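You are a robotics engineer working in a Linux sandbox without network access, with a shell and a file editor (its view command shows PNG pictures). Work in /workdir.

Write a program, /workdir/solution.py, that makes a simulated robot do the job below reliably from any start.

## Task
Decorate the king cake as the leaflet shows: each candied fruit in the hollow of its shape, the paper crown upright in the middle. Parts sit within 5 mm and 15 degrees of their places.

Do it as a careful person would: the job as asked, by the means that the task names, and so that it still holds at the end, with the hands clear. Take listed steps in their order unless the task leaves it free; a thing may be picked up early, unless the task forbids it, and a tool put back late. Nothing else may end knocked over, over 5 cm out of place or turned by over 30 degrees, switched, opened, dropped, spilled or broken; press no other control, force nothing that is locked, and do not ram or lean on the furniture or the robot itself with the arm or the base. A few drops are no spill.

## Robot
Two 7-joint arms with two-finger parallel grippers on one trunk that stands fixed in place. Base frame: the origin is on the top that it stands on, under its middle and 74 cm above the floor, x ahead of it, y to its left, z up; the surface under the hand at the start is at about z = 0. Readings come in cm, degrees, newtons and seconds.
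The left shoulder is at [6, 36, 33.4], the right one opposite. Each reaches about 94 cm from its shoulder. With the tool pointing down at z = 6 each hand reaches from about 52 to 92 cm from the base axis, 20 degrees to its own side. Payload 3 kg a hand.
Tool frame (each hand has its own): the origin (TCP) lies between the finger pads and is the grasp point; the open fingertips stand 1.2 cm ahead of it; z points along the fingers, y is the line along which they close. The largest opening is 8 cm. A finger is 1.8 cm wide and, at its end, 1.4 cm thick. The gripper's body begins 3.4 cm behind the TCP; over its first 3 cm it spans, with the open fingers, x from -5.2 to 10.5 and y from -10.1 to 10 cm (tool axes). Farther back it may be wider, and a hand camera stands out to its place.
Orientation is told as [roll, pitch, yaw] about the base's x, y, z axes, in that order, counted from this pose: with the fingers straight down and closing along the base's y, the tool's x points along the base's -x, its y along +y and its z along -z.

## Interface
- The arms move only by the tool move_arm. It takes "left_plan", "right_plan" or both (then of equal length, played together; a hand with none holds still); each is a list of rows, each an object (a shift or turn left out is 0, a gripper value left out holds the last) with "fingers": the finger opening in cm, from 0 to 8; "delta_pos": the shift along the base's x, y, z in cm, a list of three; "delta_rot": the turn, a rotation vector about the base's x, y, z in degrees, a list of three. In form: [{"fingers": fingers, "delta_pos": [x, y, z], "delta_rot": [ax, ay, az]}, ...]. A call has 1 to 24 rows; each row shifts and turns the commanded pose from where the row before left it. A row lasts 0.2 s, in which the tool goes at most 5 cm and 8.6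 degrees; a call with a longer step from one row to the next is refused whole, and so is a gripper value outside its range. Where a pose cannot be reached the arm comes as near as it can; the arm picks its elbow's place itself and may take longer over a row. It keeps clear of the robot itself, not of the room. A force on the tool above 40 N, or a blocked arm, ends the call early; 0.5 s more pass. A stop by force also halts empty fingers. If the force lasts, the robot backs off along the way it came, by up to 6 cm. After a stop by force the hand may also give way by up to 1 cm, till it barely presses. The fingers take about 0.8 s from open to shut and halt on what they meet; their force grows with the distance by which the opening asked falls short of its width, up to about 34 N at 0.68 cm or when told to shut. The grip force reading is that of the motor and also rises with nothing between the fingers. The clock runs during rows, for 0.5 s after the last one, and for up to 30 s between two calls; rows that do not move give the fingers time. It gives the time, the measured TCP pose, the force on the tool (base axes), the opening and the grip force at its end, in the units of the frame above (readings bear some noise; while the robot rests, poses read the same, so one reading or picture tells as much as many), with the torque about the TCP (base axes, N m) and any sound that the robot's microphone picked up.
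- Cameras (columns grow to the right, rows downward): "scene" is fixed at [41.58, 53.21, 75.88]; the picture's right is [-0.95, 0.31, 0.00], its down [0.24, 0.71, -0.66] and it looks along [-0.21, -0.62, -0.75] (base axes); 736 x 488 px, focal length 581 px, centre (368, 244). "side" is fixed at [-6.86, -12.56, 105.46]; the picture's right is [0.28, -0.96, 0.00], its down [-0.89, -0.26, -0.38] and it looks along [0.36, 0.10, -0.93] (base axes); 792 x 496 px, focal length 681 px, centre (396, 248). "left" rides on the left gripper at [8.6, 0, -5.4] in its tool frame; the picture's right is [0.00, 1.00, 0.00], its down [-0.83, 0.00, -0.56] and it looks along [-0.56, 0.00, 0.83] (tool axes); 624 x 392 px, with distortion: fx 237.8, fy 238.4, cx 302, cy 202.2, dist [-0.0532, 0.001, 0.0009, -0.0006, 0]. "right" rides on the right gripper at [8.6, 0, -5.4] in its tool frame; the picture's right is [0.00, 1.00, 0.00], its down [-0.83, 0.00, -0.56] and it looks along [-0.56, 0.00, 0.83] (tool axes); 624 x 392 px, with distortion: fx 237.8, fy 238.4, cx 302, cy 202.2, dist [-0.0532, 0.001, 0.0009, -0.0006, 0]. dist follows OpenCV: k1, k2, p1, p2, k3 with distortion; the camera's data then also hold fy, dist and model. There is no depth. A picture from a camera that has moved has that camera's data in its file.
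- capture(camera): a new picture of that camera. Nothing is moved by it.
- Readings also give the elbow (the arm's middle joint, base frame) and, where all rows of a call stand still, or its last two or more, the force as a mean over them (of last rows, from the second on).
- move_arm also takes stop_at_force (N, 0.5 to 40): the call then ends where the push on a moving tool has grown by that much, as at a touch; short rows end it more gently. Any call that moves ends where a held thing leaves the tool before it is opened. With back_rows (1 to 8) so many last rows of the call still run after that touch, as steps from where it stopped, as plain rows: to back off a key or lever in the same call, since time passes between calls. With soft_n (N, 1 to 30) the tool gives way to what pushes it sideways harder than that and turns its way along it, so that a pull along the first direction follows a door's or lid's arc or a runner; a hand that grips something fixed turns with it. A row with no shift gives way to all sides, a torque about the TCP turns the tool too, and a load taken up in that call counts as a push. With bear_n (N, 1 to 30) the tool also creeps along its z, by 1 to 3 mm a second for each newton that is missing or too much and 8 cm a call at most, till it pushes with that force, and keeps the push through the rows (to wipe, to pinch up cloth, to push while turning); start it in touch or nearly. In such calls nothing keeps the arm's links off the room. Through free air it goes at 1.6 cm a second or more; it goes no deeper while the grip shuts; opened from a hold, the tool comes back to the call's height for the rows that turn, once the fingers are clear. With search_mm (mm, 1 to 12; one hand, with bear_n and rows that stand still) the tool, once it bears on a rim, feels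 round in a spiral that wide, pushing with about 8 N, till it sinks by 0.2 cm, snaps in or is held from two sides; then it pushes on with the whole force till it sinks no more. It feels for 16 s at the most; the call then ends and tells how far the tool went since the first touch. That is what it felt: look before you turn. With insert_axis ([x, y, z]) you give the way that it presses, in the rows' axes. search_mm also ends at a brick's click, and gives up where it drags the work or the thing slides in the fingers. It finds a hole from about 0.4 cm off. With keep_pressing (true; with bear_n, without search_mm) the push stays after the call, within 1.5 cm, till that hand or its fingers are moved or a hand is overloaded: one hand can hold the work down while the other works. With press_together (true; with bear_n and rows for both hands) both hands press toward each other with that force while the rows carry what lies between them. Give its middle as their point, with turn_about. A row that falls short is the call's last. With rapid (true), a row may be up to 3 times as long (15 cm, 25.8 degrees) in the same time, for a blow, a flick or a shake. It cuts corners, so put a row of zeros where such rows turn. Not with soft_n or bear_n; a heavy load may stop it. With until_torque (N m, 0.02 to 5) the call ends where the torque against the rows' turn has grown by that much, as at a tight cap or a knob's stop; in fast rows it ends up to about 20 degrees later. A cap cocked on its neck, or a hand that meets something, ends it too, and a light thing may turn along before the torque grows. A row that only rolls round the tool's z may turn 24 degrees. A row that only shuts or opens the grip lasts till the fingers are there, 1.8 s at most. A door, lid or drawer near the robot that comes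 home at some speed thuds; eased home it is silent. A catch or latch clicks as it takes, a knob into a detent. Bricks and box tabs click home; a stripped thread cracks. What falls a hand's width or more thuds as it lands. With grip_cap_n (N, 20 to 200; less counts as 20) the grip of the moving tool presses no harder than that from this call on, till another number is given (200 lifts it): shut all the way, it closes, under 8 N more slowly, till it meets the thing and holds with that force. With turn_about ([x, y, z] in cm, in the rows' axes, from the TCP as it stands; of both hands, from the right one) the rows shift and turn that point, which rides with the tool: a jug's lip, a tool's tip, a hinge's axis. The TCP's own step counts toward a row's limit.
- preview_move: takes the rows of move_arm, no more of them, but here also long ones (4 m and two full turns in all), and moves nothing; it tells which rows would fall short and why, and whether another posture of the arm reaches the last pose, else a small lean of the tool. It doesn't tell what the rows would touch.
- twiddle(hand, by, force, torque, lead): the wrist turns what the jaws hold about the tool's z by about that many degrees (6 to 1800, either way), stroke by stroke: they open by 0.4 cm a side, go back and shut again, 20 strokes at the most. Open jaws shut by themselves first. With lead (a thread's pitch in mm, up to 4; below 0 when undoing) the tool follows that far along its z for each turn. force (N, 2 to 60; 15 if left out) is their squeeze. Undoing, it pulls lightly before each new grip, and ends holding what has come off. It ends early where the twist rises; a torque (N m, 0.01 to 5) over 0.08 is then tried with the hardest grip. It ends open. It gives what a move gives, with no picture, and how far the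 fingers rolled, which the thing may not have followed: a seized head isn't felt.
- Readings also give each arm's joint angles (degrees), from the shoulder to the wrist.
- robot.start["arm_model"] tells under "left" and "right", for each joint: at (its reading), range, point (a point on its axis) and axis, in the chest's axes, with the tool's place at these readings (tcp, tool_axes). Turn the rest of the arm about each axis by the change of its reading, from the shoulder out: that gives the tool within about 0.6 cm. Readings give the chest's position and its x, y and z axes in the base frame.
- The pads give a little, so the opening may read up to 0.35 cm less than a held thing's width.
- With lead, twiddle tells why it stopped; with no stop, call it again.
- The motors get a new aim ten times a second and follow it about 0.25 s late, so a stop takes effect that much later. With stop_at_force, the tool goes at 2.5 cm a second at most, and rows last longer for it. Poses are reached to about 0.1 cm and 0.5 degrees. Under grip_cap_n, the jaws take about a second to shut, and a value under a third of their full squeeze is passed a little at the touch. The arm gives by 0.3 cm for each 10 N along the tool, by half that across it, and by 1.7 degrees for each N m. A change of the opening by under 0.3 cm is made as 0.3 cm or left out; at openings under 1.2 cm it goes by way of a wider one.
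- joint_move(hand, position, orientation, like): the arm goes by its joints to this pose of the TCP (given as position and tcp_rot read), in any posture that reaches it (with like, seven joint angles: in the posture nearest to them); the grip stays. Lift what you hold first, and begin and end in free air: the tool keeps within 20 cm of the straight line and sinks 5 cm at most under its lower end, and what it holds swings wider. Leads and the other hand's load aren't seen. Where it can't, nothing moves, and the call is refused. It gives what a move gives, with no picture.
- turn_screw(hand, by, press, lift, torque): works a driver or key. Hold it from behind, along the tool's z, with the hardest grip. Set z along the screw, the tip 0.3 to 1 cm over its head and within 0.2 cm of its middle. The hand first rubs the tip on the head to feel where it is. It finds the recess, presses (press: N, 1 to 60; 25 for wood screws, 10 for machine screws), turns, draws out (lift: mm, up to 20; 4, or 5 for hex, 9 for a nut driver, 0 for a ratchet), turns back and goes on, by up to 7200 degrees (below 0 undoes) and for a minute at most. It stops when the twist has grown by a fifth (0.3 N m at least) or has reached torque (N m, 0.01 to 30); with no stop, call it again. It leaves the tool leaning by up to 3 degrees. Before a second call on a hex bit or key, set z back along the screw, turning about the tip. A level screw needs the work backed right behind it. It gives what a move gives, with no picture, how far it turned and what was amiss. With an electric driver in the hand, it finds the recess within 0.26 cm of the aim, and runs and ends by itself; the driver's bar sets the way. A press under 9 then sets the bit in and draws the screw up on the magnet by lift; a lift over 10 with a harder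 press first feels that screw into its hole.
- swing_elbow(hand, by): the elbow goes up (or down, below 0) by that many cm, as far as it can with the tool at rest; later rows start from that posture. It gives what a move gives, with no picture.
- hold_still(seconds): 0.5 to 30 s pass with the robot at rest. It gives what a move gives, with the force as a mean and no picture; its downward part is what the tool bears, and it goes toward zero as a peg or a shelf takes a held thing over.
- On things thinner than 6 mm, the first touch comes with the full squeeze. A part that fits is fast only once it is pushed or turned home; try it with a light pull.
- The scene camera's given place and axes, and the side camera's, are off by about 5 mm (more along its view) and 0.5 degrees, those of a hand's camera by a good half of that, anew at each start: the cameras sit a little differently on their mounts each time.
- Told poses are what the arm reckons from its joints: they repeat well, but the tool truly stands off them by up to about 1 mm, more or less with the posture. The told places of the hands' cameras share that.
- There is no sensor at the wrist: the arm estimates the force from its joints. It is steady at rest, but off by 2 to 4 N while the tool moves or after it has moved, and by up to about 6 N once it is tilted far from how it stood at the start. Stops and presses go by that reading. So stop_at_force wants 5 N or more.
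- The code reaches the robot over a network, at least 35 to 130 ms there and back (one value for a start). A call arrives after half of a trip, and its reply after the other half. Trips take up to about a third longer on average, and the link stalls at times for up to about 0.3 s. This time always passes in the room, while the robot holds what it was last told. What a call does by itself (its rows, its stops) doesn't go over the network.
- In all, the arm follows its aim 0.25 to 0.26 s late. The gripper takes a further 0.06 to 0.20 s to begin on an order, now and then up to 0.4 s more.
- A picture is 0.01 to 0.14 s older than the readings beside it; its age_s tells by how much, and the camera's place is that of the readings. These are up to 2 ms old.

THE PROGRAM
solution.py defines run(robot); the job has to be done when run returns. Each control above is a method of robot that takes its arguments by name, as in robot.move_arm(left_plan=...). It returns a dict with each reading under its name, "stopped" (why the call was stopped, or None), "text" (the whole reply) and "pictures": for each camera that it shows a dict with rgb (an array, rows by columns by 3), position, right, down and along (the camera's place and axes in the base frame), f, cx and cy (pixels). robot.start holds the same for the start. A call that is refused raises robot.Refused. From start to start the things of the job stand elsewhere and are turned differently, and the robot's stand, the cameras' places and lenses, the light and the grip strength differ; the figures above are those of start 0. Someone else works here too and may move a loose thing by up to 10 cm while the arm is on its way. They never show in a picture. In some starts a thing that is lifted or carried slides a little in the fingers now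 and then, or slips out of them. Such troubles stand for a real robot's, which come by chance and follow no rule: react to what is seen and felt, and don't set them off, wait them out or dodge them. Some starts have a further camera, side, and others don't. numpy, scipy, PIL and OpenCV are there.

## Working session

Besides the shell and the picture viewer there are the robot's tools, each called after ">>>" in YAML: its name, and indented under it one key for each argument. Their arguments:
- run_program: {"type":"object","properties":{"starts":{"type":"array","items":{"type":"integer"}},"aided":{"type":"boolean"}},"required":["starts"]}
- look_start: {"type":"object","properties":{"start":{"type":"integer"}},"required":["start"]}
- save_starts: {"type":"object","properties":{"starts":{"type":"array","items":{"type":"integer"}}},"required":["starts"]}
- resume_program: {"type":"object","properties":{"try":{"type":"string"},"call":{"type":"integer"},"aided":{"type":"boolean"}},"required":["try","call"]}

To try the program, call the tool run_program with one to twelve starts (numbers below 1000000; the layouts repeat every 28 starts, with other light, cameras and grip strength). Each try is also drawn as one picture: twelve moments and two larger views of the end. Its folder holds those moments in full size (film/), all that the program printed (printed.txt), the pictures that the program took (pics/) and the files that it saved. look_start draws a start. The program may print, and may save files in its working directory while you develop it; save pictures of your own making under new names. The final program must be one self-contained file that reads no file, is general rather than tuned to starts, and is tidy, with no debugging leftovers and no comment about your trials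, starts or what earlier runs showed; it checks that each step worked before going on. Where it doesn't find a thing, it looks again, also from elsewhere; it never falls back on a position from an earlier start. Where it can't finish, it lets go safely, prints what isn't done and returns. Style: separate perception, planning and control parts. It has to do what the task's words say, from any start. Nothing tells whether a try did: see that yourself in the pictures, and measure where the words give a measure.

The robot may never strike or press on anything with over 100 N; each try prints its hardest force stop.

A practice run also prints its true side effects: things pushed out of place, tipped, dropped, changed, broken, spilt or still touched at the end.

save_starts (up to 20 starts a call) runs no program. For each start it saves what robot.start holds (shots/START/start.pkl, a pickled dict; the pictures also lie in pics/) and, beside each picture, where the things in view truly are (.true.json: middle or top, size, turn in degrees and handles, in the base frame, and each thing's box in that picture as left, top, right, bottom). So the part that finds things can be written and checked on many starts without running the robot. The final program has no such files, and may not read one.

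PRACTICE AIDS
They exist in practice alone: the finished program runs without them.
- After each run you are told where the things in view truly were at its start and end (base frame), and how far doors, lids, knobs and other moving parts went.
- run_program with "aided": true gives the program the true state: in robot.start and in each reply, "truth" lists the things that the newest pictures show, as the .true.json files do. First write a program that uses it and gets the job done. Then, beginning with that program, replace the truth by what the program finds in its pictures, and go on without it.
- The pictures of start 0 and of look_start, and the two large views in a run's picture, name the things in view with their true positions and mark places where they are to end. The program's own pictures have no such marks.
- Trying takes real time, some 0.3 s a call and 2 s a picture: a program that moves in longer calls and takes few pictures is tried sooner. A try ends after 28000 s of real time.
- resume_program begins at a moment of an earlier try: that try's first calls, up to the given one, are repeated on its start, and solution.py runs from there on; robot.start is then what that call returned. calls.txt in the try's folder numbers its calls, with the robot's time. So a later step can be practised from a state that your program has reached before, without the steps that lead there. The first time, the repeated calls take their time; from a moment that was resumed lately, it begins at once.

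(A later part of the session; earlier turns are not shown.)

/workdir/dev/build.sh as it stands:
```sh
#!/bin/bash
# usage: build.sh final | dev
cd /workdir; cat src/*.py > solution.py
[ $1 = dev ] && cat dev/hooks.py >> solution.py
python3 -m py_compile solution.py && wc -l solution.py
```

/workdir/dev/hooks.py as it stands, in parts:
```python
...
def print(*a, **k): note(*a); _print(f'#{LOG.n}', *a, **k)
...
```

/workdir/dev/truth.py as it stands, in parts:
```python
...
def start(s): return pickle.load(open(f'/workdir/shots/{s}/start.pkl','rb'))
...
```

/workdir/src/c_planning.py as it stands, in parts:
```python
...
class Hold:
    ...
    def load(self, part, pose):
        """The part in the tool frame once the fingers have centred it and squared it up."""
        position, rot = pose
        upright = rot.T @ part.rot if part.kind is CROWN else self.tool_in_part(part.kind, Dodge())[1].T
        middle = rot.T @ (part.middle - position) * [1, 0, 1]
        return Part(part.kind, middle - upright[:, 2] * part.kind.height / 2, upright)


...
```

```bash
cd /workdir && cat $(ls -d runs/* | tail -1)/out.txt
```

```text
near 2.95 2.44/7(1.7) 2.41/10(1.8) 2.41/10(1.3) 2.41/10(1.8) 2.41/10(1.8) 2.41/9(1.7) 2.41/8(1.7) 2.41/10(1.3) 2.41/8(1.8) 2.41/10(1.6)
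cap near  2.41/9(1.3) 2.41/9(1.2) 2.41/10(1.2) 2.41/9(1.2) 2.41/9(1.3) 2.41/10(1.2) 2.41/10(1.5) 2.41/10(1.9) 2.41/8(1.7) 2.41/10(1.5)
cap far   2.41/9(2.0) 2.41/8(1.8) 2.41/9(1.6) 2.41/9(1.8) 2.41/9(1.8) 2.41/9(1.7) 2.41/10(2.1) 2.41/9(1.9) 2.41/9(1.5) 2.41/10(2.1)
far       2.41/10(1.5) 2.38/16(1.0) 2.44/8(1.1) 2.41/9(1.7) 2.41/9(1.7) 2.41/10(1.2) 2.38/11(1.3) 2.41/9(1.8) 2.41/10(1.1) 2.41/10(1.6)
near 2.95 2.41/9(1.7) 2.41/9(1.0) 2.41/9(1.7) 2.41/9(1.3) 2.41/8(1.8) 2.41/9(1.0) 2.41/10(1.2) 2.41/9(1.8) 2.41/10(2.0) 2.41/9(1.3)
```

```bash
cd /workdir && cat > dev/gexp8.py <<'EOF'
import random, pickle
def run(robot):
    h=min(('left','right'),key=lambda h:robot.start[h+'_position'][2]); t=[robot.start['time_s']]; R=random.Random(1)
    def rd(r):
        dt=r['time_s']-t[0]; t[0]=r['time_s']
        return (r[h+'_opening'],r[h+'_grip_force'],round(dt,1),bool(r['stopped']))
    def call(rows,**kw): return rd(robot.move_arm(**{h+'_plan':rows},**kw))
    L=[]; s=[1]
    def wig():
        s[0]=-s[0]; return [0,0,0.02*s[0]]
    for i in range(N):
        w=R.uniform(3.0,7.5); k=R.choice([0,0,1,1,2,3,4,5,6,7])
        call([{'fingers':round(w,2)}])
        a=call([{'fingers':ASK,'delta_pos':wig()}]+[{'delta_pos':wig()} for _ in range(k)])
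        b=rd(robot.hold_still(seconds=0.5))
        L.append((w,k,a,b))
    call([{'fingers':4.1}]); pickle.dump(L,open('log2.pkl','wb'))
EOF
cp dev/gexp8.py solution.py; echo "N=260;ASK=2.3" >> solution.py
```

```text
(no output)
```

>>> resume_program:
  try: "049_start233"
  call: 155

```text
start 233: the program ran to its end; ended at 1301 s after 781 calls; force stops 0; side effects: rei fig1 broken; picture: runs/051_start233/film.png
truly, at the start (base frame, cm): candied orange middle [28.4, -7.9, 1.2], turned 9.0 degrees; candied cherry middle [26.7, -71.6, 1.4], turned 3.0 degrees; candied pumpkin strip middle [33.3, -15.1, 1.1], turned 1.0 degrees; candied fig middle [35.8, -62.1, 1.8], turned -7.0 degrees; candied orange middle [32.2, -70.0, 1.2], turned 38.0 degrees; candied cherry middle [39.5, -9.3, 1.4], turned 12.0 degrees; candied pumpkin strip middle [24.5, -65.2, 1.1], turned 41.0 degrees; candied fig middle [27.1, -14.2, 1.8], turned -23.0 degrees; candied orange middle [38.7, -16.0, 1.2], turned -23.0 degrees; candied cherry middle [34.0, -8.8, 1.4], turned -9.0 degrees; candied pumpkin strip middle [37.8, -68.3, 1.1], turned -5.0 degrees; candied fig middle [30.3, -63.5, 1.8], turned 34.0 degrees; paper crown middle [14.9, -84.7, 2.0], turned 12.0 degrees; cinnamon shaker middle [34.7, 15.5, 4.1], turned -90.0 degrees; fruit dish middle [31.0, -66.8, 0.6], turned -73.0 degrees; fruit dish middle [33.5, -11.9, 0.6], turned -98.0 degrees
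truly, at the end (base frame, cm): candied orange middle [25.5, -38.0, 5.6], turned -1.0 degrees; candied cherry middle [26.8, -71.4, 1.4], turned 3.0 degrees; candied pumpkin strip middle [29.6, -45.1, 5.6], turned 60.0 degrees; candied fig middle [35.9, -62.0, 1.8], turned -4.0 degrees; candied orange middle [37.9, -45.2, 5.6], turned 113.0 degrees; candied cherry middle [39.5, -9.3, 1.4], turned 12.0 degrees; candied pumpkin strip middle [29.6, -30.9, 5.6], turned 121.0 degrees; candied fig middle [27.1, -14.2, 1.8], turned -23.0 degrees; candied orange middle [37.8, -30.9, 5.6], turned 59.0 degrees; candied cherry middle [34.0, -8.8, 1.4], turned -9.0 degrees; candied pumpkin strip middle [41.9, -38.0, 5.6], turned 1.0 degrees; candied fig middle [30.3, -63.2, 1.8], turned 35.0 degrees; paper crown middle [14.9, -84.7, 2.0], turned 12.0 degrees; fruit dish middle [31.1, -66.5, 0.6], turned -72.0 degrees; king cake middle [33.7, -38.0, 2.8], turned -90.0 degrees; leaflet middle [57.1, 39.0, 13.3], turned -90.0 degrees
```

```bash
cd /workdir && cat > /tmp/pl.py <<'EOF'
import pickle,sys,glob,numpy as np,cv2
r=sorted(glob.glob('/workdir/runs/*'))[-1]; L=pickle.load(open(r+'/log2.pkl','rb'))
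im=np.full((900,1300,3),255,np.uint8)
lo=float(sys.argv[1])
def X(t): return int(50+(t+.3)*480)
for t in np.arange(0,2.3,.2): cv2.line(im,(X(t),0),(X(t),600),(220,)*3); cv2.putText(im,'%.1f'%t,(X(t),595),0,.4,(0,0,0))
for o in np.arange(lo,lo+1.5,.1): y=int(290-(o-lo)*200); cv2.line(im,(0,y),(1300,y),(230,)*3); cv2.putText(im,'%.1f'%o,(0,y),0,.4,(0,0,0))
for F in range(0,40,5): y=int(580-F*7.5); cv2.line(im,(0,y),(1300,y),(230,)*3); cv2.putText(im,'%d'%F,(0,y),0,.4,(0,0,0))
for o in np.arange(lo,lo+1.2,.1): y=int(890-(o-lo)*250); cv2.line(im,(0,y),(1300,y),(230,)*3); cv2.putText(im,'%.1f'%o,(0,y),0,.4,(0,0,0))
for i,(w,k,a,b) in enumerate(L):
    t=.7+.2*k-(w-lo-.8)/10; col=(0,0,255) if a[3] else (int(255*i/len(L)),100,0)
    cv2.circle(im,(X(t),int(290-(a[0]-lo)*200)),3,col,-1); cv2.circle(im,(X(t),int(580-a[1]*7.5)),3,col,-1)
    cv2.circle(im,(int(50+i*1200/len(L)),int(890-(b[0]-lo)*250)),2,(0,0,0),-1); cv2.circle(im,(int(50+i*1200/len(L)),int(890-b[1]*7.5)),2,(0,0,255),-1)
cv2.imwrite('/workdir/dev/t.png',im)
EOF
python3 /tmp/pl.py 1.7
```

```text
(no output)
```

View /workdir/dev/t.png

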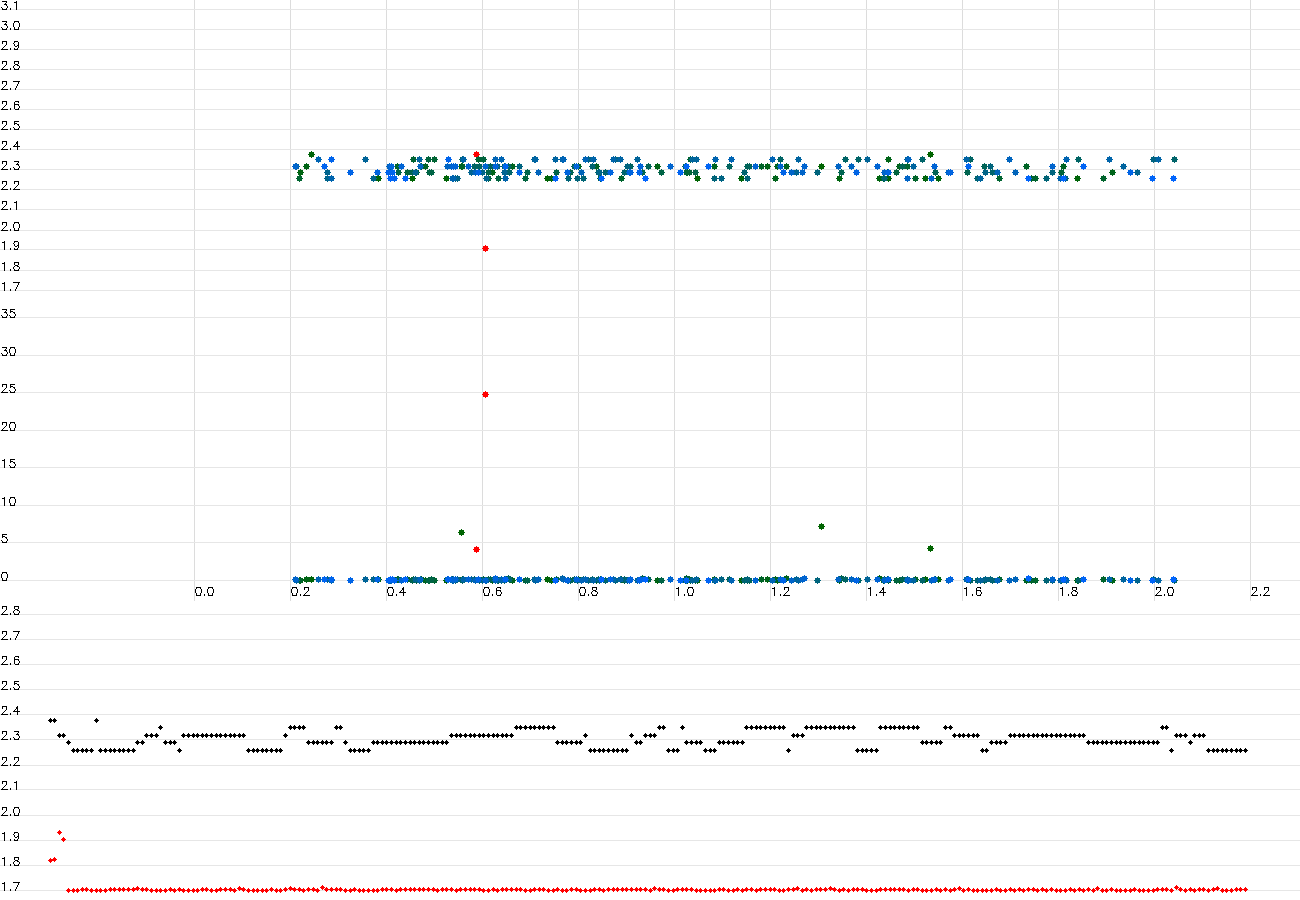

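```bash
cd /workdir && dev/build.sh final && python3 - <<'EOF'
import pickle,numpy as np
L=pickle.load(open('/workdir/runs/051_start233/log2.pkl','rb'))
for i,(w,k,a,b) in enumerate(L[:34]): print(i,round(w,2),k,a,b)
import collections
for k in range(8):
    v=[(w,a[2]) for w,kk,a,b in L[6:] if kk==k]; v=np.array(v); print(k,len(v),np.polyfit(v[:,0],v[:,1],1).round(3),v[:,1].min(),np.median(v[:,1]))
EOF
```

```text
2092 solution.py
0 3.6 0 (2.38, 4.1, 1.8, True) (2.38, 4.0, 1.1, False)
1 4.15 5 (2.38, 4.2, 2.1, False) (2.38, 4.1, 1.1, False)
2 6.42 5 (2.32, 7.2, 2.4, False) (2.32, 7.7, 1.2, False)
3 5.93 1 (2.32, 6.4, 1.7, False) (2.32, 6.7, 1.1, False)
4 3.42 0 (1.91, 24.8, 1.4, True) (2.29, 0.0, 1.1, False)
5 7.02 4 (2.26, 0.0, 2.2, False) (2.26, 0.0, 1.2, False)
6 4.95 0 (2.26, 0.0, 1.3, False) (2.26, 0.0, 1.1, False)
7 6.13 2 (2.26, 0.1, 1.6, False) (2.26, 0.1, 1.2, False)
8 6.25 1 (2.26, 0.0, 1.4, False) (2.26, 0.1, 1.2, False)
9 5.66 0 (2.26, 0.1, 1.3, False) (2.26, 0.0, 1.1, False)
10 7.06 0 (2.38, 0.1, 1.4, False) (2.38, 0.0, 1.2, False)
11 3.1 6 (2.26, 0.0, 2.3, False) (2.26, 0.0, 1.1, False)
12 3.04 4 (2.26, 0.0, 1.9, False) (2.26, 0.0, 1.1, False)
13 6.09 4 (2.26, 0.0, 2.0, False) (2.26, 0.1, 1.1, False)
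14 6.27 6 (2.26, 0.1, 2.4, False) (2.26, 0.1, 1.2, False)
15 4.0 5 (2.26, 0.1, 2.1, False) (2.26, 0.1, 1.2, False)
16 7.23 6 (2.26, 0.2, 2.5, False) (2.26, 0.1, 1.1, False)
17 4.05 1 (2.26, 0.0, 1.3, False) (2.26, 0.1, 1.1, False)
18 6.05 5 (2.26, 0.0, 2.3, False) (2.26, 0.1, 1.1, False)
19 7.29 0 (2.29, 0.0, 1.3, False) (2.29, 0.2, 1.1, False)
20 4.87 6 (2.29, 0.0, 2.2, False) (2.29, 0.1, 1.2, False)
21 7.15 0 (2.32, 0.1, 1.4, False) (2.32, 0.1, 1.3, False)
22 3.84 2 (2.32, 0.0, 1.5, False) (2.32, 0.0, 1.1, False)
23 3.54 3 (2.32, 0.1, 1.7, False) (2.32, 0.0, 1.1, False)
24 7.03 6 (2.35, 0.0, 2.4, False) (2.35, 0.0, 1.1, False)
25 7.21 4 (2.29, 0.0, 2.2, False) (2.29, 0.0, 1.2, False)
26 5.28 1 (2.29, 0.0, 1.5, False) (2.29, 0.1, 1.1, False)
27 4.37 7 (2.29, 0.0, 2.7, False) (2.29, 0.0, 1.1, False)
28 7.38 5 (2.26, 0.1, 2.6, False) (2.26, 0.1, 1.2, False)
29 6.81 6 (2.32, 0.0, 2.4, False) (2.32, 0.0, 1.2, False)
30 4.77 0 (2.32, 0.1, 1.2, False) (2.32, 0.0, 1.2, False)
31 5.16 4 (2.32, 0.2, 2.1, False) (2.32, 0.0, 1.1, False)
32 4.86 1 (2.32, 0.0, 1.3, False) (2.32, 0.0, 1.1, False)
33 4.65 3 (2.32, 0.1, 1.8, False) (2.32, 0.1, 1.2, False)
0 55 [0.076 0.821] 1.0 1.2
1 43 [0.069 1.03 ] 1.2 1.4
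2 28 [0.097 1.086] 1.4 1.6
3 27 [0.061 1.471] 1.6 1.8
4 26 [0.064 1.676] 1.8 2.0
5 16 [0.103 1.675] 2.0 2.2
6 31 [0.058 2.099] 2.2 2.4
7 28 [0.066 2.283] 2.4 2.6
```

```bash
cd /workdir && cat > dev/gexp9.py <<'EOF'
import random, pickle
def run(robot):
    h=min(('left','right'),key=lambda h:robot.start[h+'_position'][2]); t=[robot.start['time_s']]; R=random.Random(1)
    def rd(r):
        dt=r['time_s']-t[0]; t[0]=r['time_s']
        return (r[h+'_opening'],r[h+'_grip_force'],round(dt,1),bool(r['stopped']))
    def call(rows,**kw):
        if rows=='twiddle':
            r=robot.twiddle(hand=h,**kw); TEXT.add(r['text'].split('chest axes')[1][50:400]); return rd(r)
        return rd(robot.move_arm(**{h+'_plan':rows},**kw))
    W=round(robot.start[h+'_opening']-1.3,1); f=open('out.txt','w'); LOG={}; TEXT=set()
    for name,n,calls in TESTS:
        o=LOG[name]=[]
        for k in range(n):
            call([{'fingers':round(W+R.uniform(1.0,1.4),2)}])
            for rows,kw in calls: last=call(rows,**kw)
            o.append((last,rd(robot.hold_still(seconds=0.5))))
        code=lambda x:'H' if max(x[0][1],x[1][1])>LIM else 'S' if x[0][3] or x[1][3] else 'b' if abs(x[0][1]-x[1][1])>3 else '.'
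        print(name,''.join(map(code,o)),'F',*['%.0f'%x[1][1] for x in o],'| o',*sorted({x[1][0] for x in o}),'| dt',*['%.0f'%(10*x[0][2]) for x in o],file=f,flush=True)
    call([{'fingers':W+1.3}]); pickle.dump(LOG,open('log2.pkl','wb')); print(*list(TEXT)[:4],sep='\n',file=f)
LIM=19
F=lambda *ws,**kw:([{} if w is None else {'fingers':round(w,2)} for w in ws],kw)
def M(*ws,**kw):
    rows=F(*ws)[0]
    return ([dict(r,delta_pos=[0,0,0.02*(-1)**i]) for i,r in enumerate(rows+[{}]*(len(rows)%2))],kw)
EOF
cp dev/gexp9.py solution.py; cat >> solution.py <<'EOF'
N=10
TESTS=[('plain %.2f'%w,N,[F(w)]) for w in (1.42,1.39,1.36,1.33,1.30,1.26)]
TESTS+=[('rows  %.2f %.2f'%(a,b),N,[F(a,b)]) for a,b in ((1.39,1.26),(1.36,1.23),(1.33,1.44),(1.30,1.42),(1.24,1.38))]
TESTS+=[('move  %.2f %.2f'%(a,b),N,[M(a,b)]) for a,b in ((1.39,1.26),(1.36,1.23),(1.33,1.44),(1.30,1.42),(1.24,1.38))]
TESTS+=[('calls %.2f %.2f'%(a,b),N,[F(a),F(b)]) for a,b in ((1.24,1.38),(1.24,1.44),(1.24,1.33))]
TESTS+=[('twiddle %d'%n,2,[('twiddle',dict(by=s*6,force=n,lead=-.1))]) for n,s in ((4,1),(4,-1),(8,1),(8,-1))]
EOF
```

```text
(no output)
```

>>> resume_program:
  try: "049_start233"
  call: 101

```text
start 233: the program ran to its end; ended at 922 s after 625 calls; force stops 0; side effects: none; picture: runs/052_start233/film.png
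truly, at the start (base frame, cm): candied orange middle [28.4, -7.9, 1.2], turned 9.0 degrees; candied cherry middle [26.7, -71.6, 1.4], turned 3.0 degrees; candied pumpkin strip middle [33.3, -15.1, 1.1], turned 1.0 degrees; candied fig middle [35.8, -62.1, 1.8], turned -7.0 degrees; candied orange middle [32.2, -70.0, 1.2], turned 38.0 degrees; candied cherry middle [39.5, -9.3, 1.4], turned 12.0 degrees; candied pumpkin strip middle [24.5, -65.2, 1.1], turned 41.0 degrees; candied fig middle [27.1, -14.2, 1.8], turned -23.0 degrees; candied orange middle [38.7, -16.0, 1.2], turned -23.0 degrees; candied cherry middle [34.0, -8.8, 1.4], turned -9.0 degrees; candied pumpkin strip middle [37.8, -68.3, 1.1], turned -5.0 degrees; candied fig middle [30.3, -63.5, 1.8], turned 34.0 degrees; paper crown middle [14.9, -84.7, 2.0], turned 12.0 degrees; cinnamon shaker middle [34.7, 15.5, 4.1], turned -90.0 degrees; fruit dish middle [31.0, -66.8, 0.6], turned -73.0 degrees; fruit dish middle [33.5, -11.9, 0.6], turned -98.0 degrees
truly, at the end (base frame, cm): candied orange middle [25.5, -38.0, 5.6], turned -1.0 degrees; candied cherry middle [26.7, -71.6, 1.4], turned 3.0 degrees; candied pumpkin strip middle [33.3, -15.1, 1.1], turned 1.0 degrees; candied fig middle [35.8, -62.1, 1.8], turned -7.0 degrees; candied orange middle [37.9, -45.2, 5.6], turned 113.0 degrees; candied cherry middle [39.5, -9.3, 1.4], turned 12.0 degrees; candied pumpkin strip middle [24.5, -65.2, 1.1], turned 41.0 degrees; candied fig middle [27.1, -14.2, 1.8], turned -23.0 degrees; candied orange middle [37.8, -30.9, 5.6], turned 59.0 degrees; candied cherry middle [34.0, -8.8, 1.4], turned -9.0 degrees; candied pumpkin strip middle [37.7, -68.3, 1.1], turned -5.0 degrees; candied fig middle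 [30.3, -63.5, 1.8], turned 34.0 degrees; paper crown middle [14.9, -84.7, 2.0], turned 12.0 degrees; fruit dish middle [31.0, -66.8, 0.6], turned -73.0 degrees; king cake middle [33.7, -38.0, 2.8], turned -90.0 degrees; leaflet middle [57.1, 39.0, 13.3], turned -90.0 degrees
```

```bash
cd /workdir && cat $(ls -d runs/* | tail -1)/out.txt | cut -c1-330
```

```text
plain 1.42 .......... F 1 0 0 0 0 0 0 0 0 0 | o 1.45 | dt 11 10 12 11 10 10 11 10 11 11
plain 1.39 .H.H.H.H.H F 4 39 4 38 4 38 3 38 4 39 | o 1.36 1.45 | dt 10 13 10 13 10 14 10 10 10 11
plain 1.36 H......... F 42 4 4 4 5 4 4 4 4 4 | o 1.36 1.42 1.45 | dt 18 12 11 11 10 12 10 11 11 10
plain 1.33 b.....b... F 4 5 5 5 8 5 8 5 8 5 | o 1.42 | dt 11 18 17 17 18 11 11 10 18 11
plain 1.30 ....b.b..b F 9 9 9 9 8 9 9 9 9 9 | o 1.42 | dt 18 18 17 17 11 16 10 17 20 11
plain 1.26 .......... F 8 9 9 8 7 9 8 9 9 8 | o 1.42 | dt 11 11 10 10 11 12 12 10 11 10
rows  1.39 1.26 .......... F 12 11 11 11 12 11 11 12 12 12 | o 1.42 | dt 19 12 16 12 15 12 12 15 14 12
rows  1.36 1.23 .......... F 11 12 11 11 16 11 11 11 12 11 | o 1.39 1.42 | dt 12 15 15 14 17 15 14 14 13 14
rows  1.33 1.44 .......... F 6 4 4 12 5 12 5 5 4 11 | o 1.42 | dt 12 12 13 15 12 12 13 12 12 15
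rows  1.30 1.42 .......... F 12 5 4 4 4 12 12 12 12 5 | o 1.42 | dt 15 13 12 12 13 15 15 14 15 13
rows  1.24 1.38 HHHHH.HHH. F 39 40 39 40 39 7 38 40 39 7 | o 1.36 1.42 | dt 12 14 14 14 15 13 18 14 15 13
move  1.39 1.26 .......... F 11 11 11 11 11 11 11 11 12 11 | o 1.42 | dt 13 14 12 14 15 12 12 13 19 12
move  1.36 1.23 .......... F 12 16 11 11 12 11 15 12 12 12 | o 1.39 1.42 | dt 19 16 12 12 14 14 12 14 14 15
move  1.33 1.44 .......... F 5 4 12 5 4 12 5 4 12 5 | o 1.42 | dt 12 12 14 12 13 16 12 13 15 12
move  1.30 1.42 .......... F 12 12 12 12 12 12 5 12 5 12 | o 1.42 | dt 14 15 14 14 15 14 13 15 12 14
move  1.24 1.38 HHHHHHHHH. F 39 39 40 40 40 39 40 39 39 8 | o 1.36 1.42 | dt 18 15 15 14 15 14 14 14 15 12
calls 1.24 1.38 HHHHHHHHHH F 40 40 41 41 40 39 40 40 39 39 | o 1.36 | dt 9 14 13 13 13 13 13 14 13 13
calls 1.24 1.44 .......... F 13 12 13 13 12 12 12 12 12 12 | o 1.42 | dt 9 9 8 8 9 9 9 8 8 8
calls 1.24 1.33 .......... F 5 5 5 5 5 5 6 5 5 5 | o 1.42 | dt 14 14 13 14 14 14 13 13 14 13
twiddle 4 .. F 0 0 | o 2.29 | dt 50 55
twiddle 4 .. F 0 0 | o 2.29 | dt 49 55
twiddle 8 .. F 0 0 | o 2.29 | dt 52 54
twiddle 8 .. F 0 0 | o 2.29 | dt 50 55
0]]
fingers rolled: -6.0
strokes: 1
0]]
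fingers rolled: 6.0
strokes: 1
```

```bash
cd /workdir && cp dev/gexp9.py solution.py; cat >> solution.py <<'EOF'
TESTS=[('calls 1.24 %.2f'%b,4,[F(1.24),F(b)]) for b in [1.34+.01*i for i in range(13)]+[1.5,1.55,1.6]]
TESTS+=[('plain %.2f'%b,6,[F(b)]) for b in [1.34+.01*i for i in range(9)]]
TESTS+=[('cap calls 1.24 1.38',4,[F(1.24,grip_cap_n=20),F(1.38)]),('cap shut',4,[F(0)]),('cap 1.39',6,[F(1.39)]),('cap 1.24',4,[F(1.24)]),('nocap shut',2,[F(0,grip_cap_n=200)])]
TESTS+=[('plain %.2f'%b,3,[F(b)]) for b in (1.2,1.15,1.1,1.0,0.9)]
EOF
```

```text
(no output)
```

>>> resume_program:
  try: "049_start233"
  call: 101

```text
start 233: the program ran to its end; ended at 753 s after 528 calls; force stops 0; side effects: none; picture: runs/053_start233/film.png
truly, at the start (base frame, cm): candied orange middle [28.4, -7.9, 1.2], turned 9.0 degrees; candied cherry middle [26.7, -71.6, 1.4], turned 3.0 degrees; candied pumpkin strip middle [33.3, -15.1, 1.1], turned 1.0 degrees; candied fig middle [35.8, -62.1, 1.8], turned -7.0 degrees; candied orange middle [32.2, -70.0, 1.2], turned 38.0 degrees; candied cherry middle [39.5, -9.3, 1.4], turned 12.0 degrees; candied pumpkin strip middle [24.5, -65.2, 1.1], turned 41.0 degrees; candied fig middle [27.1, -14.2, 1.8], turned -23.0 degrees; candied orange middle [38.7, -16.0, 1.2], turned -23.0 degrees; candied cherry middle [34.0, -8.8, 1.4], turned -9.0 degrees; candied pumpkin strip middle [37.8, -68.3, 1.1], turned -5.0 degrees; candied fig middle [30.3, -63.5, 1.8], turned 34.0 degrees; paper crown middle [14.9, -84.7, 2.0], turned 12.0 degrees; cinnamon shaker middle [34.7, 15.5, 4.1], turned -90.0 degrees; fruit dish middle [31.0, -66.8, 0.6], turned -73.0 degrees; fruit dish middle [33.5, -11.9, 0.6],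 turned -98.0 degrees
truly, at the end (base frame, cm): candied orange middle [25.5, -38.0, 5.6], turned -1.0 degrees; candied cherry middle [26.7, -71.6, 1.4], turned 3.0 degrees; candied pumpkin strip middle [33.3, -15.1, 1.1], turned 1.0 degrees; candied fig middle [35.8, -62.1, 1.8], turned -7.0 degrees; candied orange middle [37.9, -45.2, 5.6], turned 113.0 degrees; candied cherry middle [39.5, -9.3, 1.4], turned 12.0 degrees; candied pumpkin strip middle [24.5, -65.2, 1.1], turned 41.0 degrees; candied fig middle [27.1, -14.2, 1.8], turned -23.0 degrees; candied orange middle [37.8, -30.9, 5.6], turned 59.0 degrees; candied cherry middle [34.0, -8.8, 1.4], turned -9.0 degrees; candied pumpkin strip middle [37.7, -68.3, 1.1], turned -5.0 degrees; candied fig middle [30.3, -63.5, 1.8], turned 34.0 degrees; paper crown middle [14.9, -84.7, 2.0], turned 12.0 degrees; fruit dish middle [31.0, -66.8, 0.6], turned -73.0 degrees; king cake middle [33.7, -38.0, 2.8], turned -90.0 degrees; leaflet middle [57.1, 39.0, 13.3], turned -90.0 degrees
```

```bash
cd /workdir && cat $(ls -d runs/* | tail -1)/out.txt | cut -c1-200; dev/build.sh final
```

```text
calls 1.24 1.34 .... F 5 5 5 5 | o 1.42 | dt 13 15 14 14
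calls 1.24 1.35 ...H F 5 5 5 42 | o 1.36 1.42 | dt 14 13 13 15
calls 1.24 1.36 HHHH F 39 40 39 40 | o 1.36 | dt 14 14 13 14
calls 1.24 1.37 HHHH F 40 40 39 39 | o 1.36 | dt 14 13 13 14
calls 1.24 1.38 HHHH F 41 40 40 39 | o 1.36 | dt 13 13 14 14
calls 1.24 1.39 .... F 12 12 12 12 | o 1.42 | dt 8 9 9 8
calls 1.24 1.40 .... F 13 12 12 2 | o 1.42 1.45 | dt 8 8 8 13
calls 1.24 1.41 .... F 12 12 12 12 | o 1.42 | dt 9 8 9 8
calls 1.24 1.42 .... F 12 12 12 12 | o 1.42 | dt 10 9 9 9
calls 1.24 1.43 .... F 12 12 12 12 | o 1.42 | dt 8 8 8 8
calls 1.24 1.44 .... F 12 12 12 12 | o 1.42 | dt 9 9 8 8
calls 1.24 1.45 .... F 12 12 12 12 | o 1.42 | dt 8 8 8 8
calls 1.24 1.46 .... F 12 12 12 12 | o 1.42 | dt 9 8 9 8
calls 1.24 1.50 .... F 12 12 12 13 | o 1.42 | dt 8 9 8 8
calls 1.24 1.55 .... F 12 12 13 12 | o 1.42 | dt 9 8 8 8
calls 1.24 1.60 .... F 0 0 0 0 | o 1.71 | dt 8 13 14 13
plain 1.34 ...... F 5 3 4 4 4 4 | o 1.42 | dt 10 11 11 10 11 10
plain 1.35 ...... F 4 4 4 4 4 4 | o 1.42 | dt 10 11 10 10 12 10
plain 1.36 ...... F 4 4 4 4 4 4 | o 1.42 | dt 10 11 10 11 10 10
plain 1.37 ...... F 5 4 4 4 4 4 | o 1.42 | dt 11 11 11 10 10 11
plain 1.38 ...... F 4 4 4 4 5 4 | o 1.42 | dt 10 10 11 11 10 11
plain 1.39 H.H.H. F 38 4 39 4 39 4 | o 1.36 1.45 | dt 10 10 14 11 11 10
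plain 1.40 .H..H. F 1 39 4 0 38 3 | o 1.36 1.45 | dt 10 13 11 56 10 10
plain 1.41 ...... F 0 0 0 0 0 0 | o 1.45 | dt 56 11 11 11 10 10
plain 1.42 ...... F 0 0 0 0 0 0 | o 1.45 | dt 11 10 10 10 10 11
cap calls 1.24 1.38 HHHH F 40 39 39 39 | o 1.36 | dt 14 14 8 8
cap shut HHHH F 20 20 20 20 | o 1.39 | dt 17 16 15 15
cap 1.39 H..H.. F 39 4 0 39 3 0 | o 1.36 1.45 1.54 | dt 14 14 13 13 12 14
cap 1.24 .... F 12 12 12 12 | o 1.42 | dt 13 14 13 12
nocap shut HH F 42 42 | o 1.36 | dt 13 11
plain 1.20 ... F 12 12 16 | o 1.39 1.42 | dt 10 10 11
plain 1.15 ... F 16 16 16 | o 1.39 | dt 11 12 13
plain 1.10 HHH F 21 20 21 | o 1.39 | dt 11 10 12
plain 1.00 HHH F 24 24 25 | o 1.39 | dt 12 11 13
plain 0.90 HHH F 32 32 32 | o 1.36 | dt 12 12 13

2092 solution.py
```

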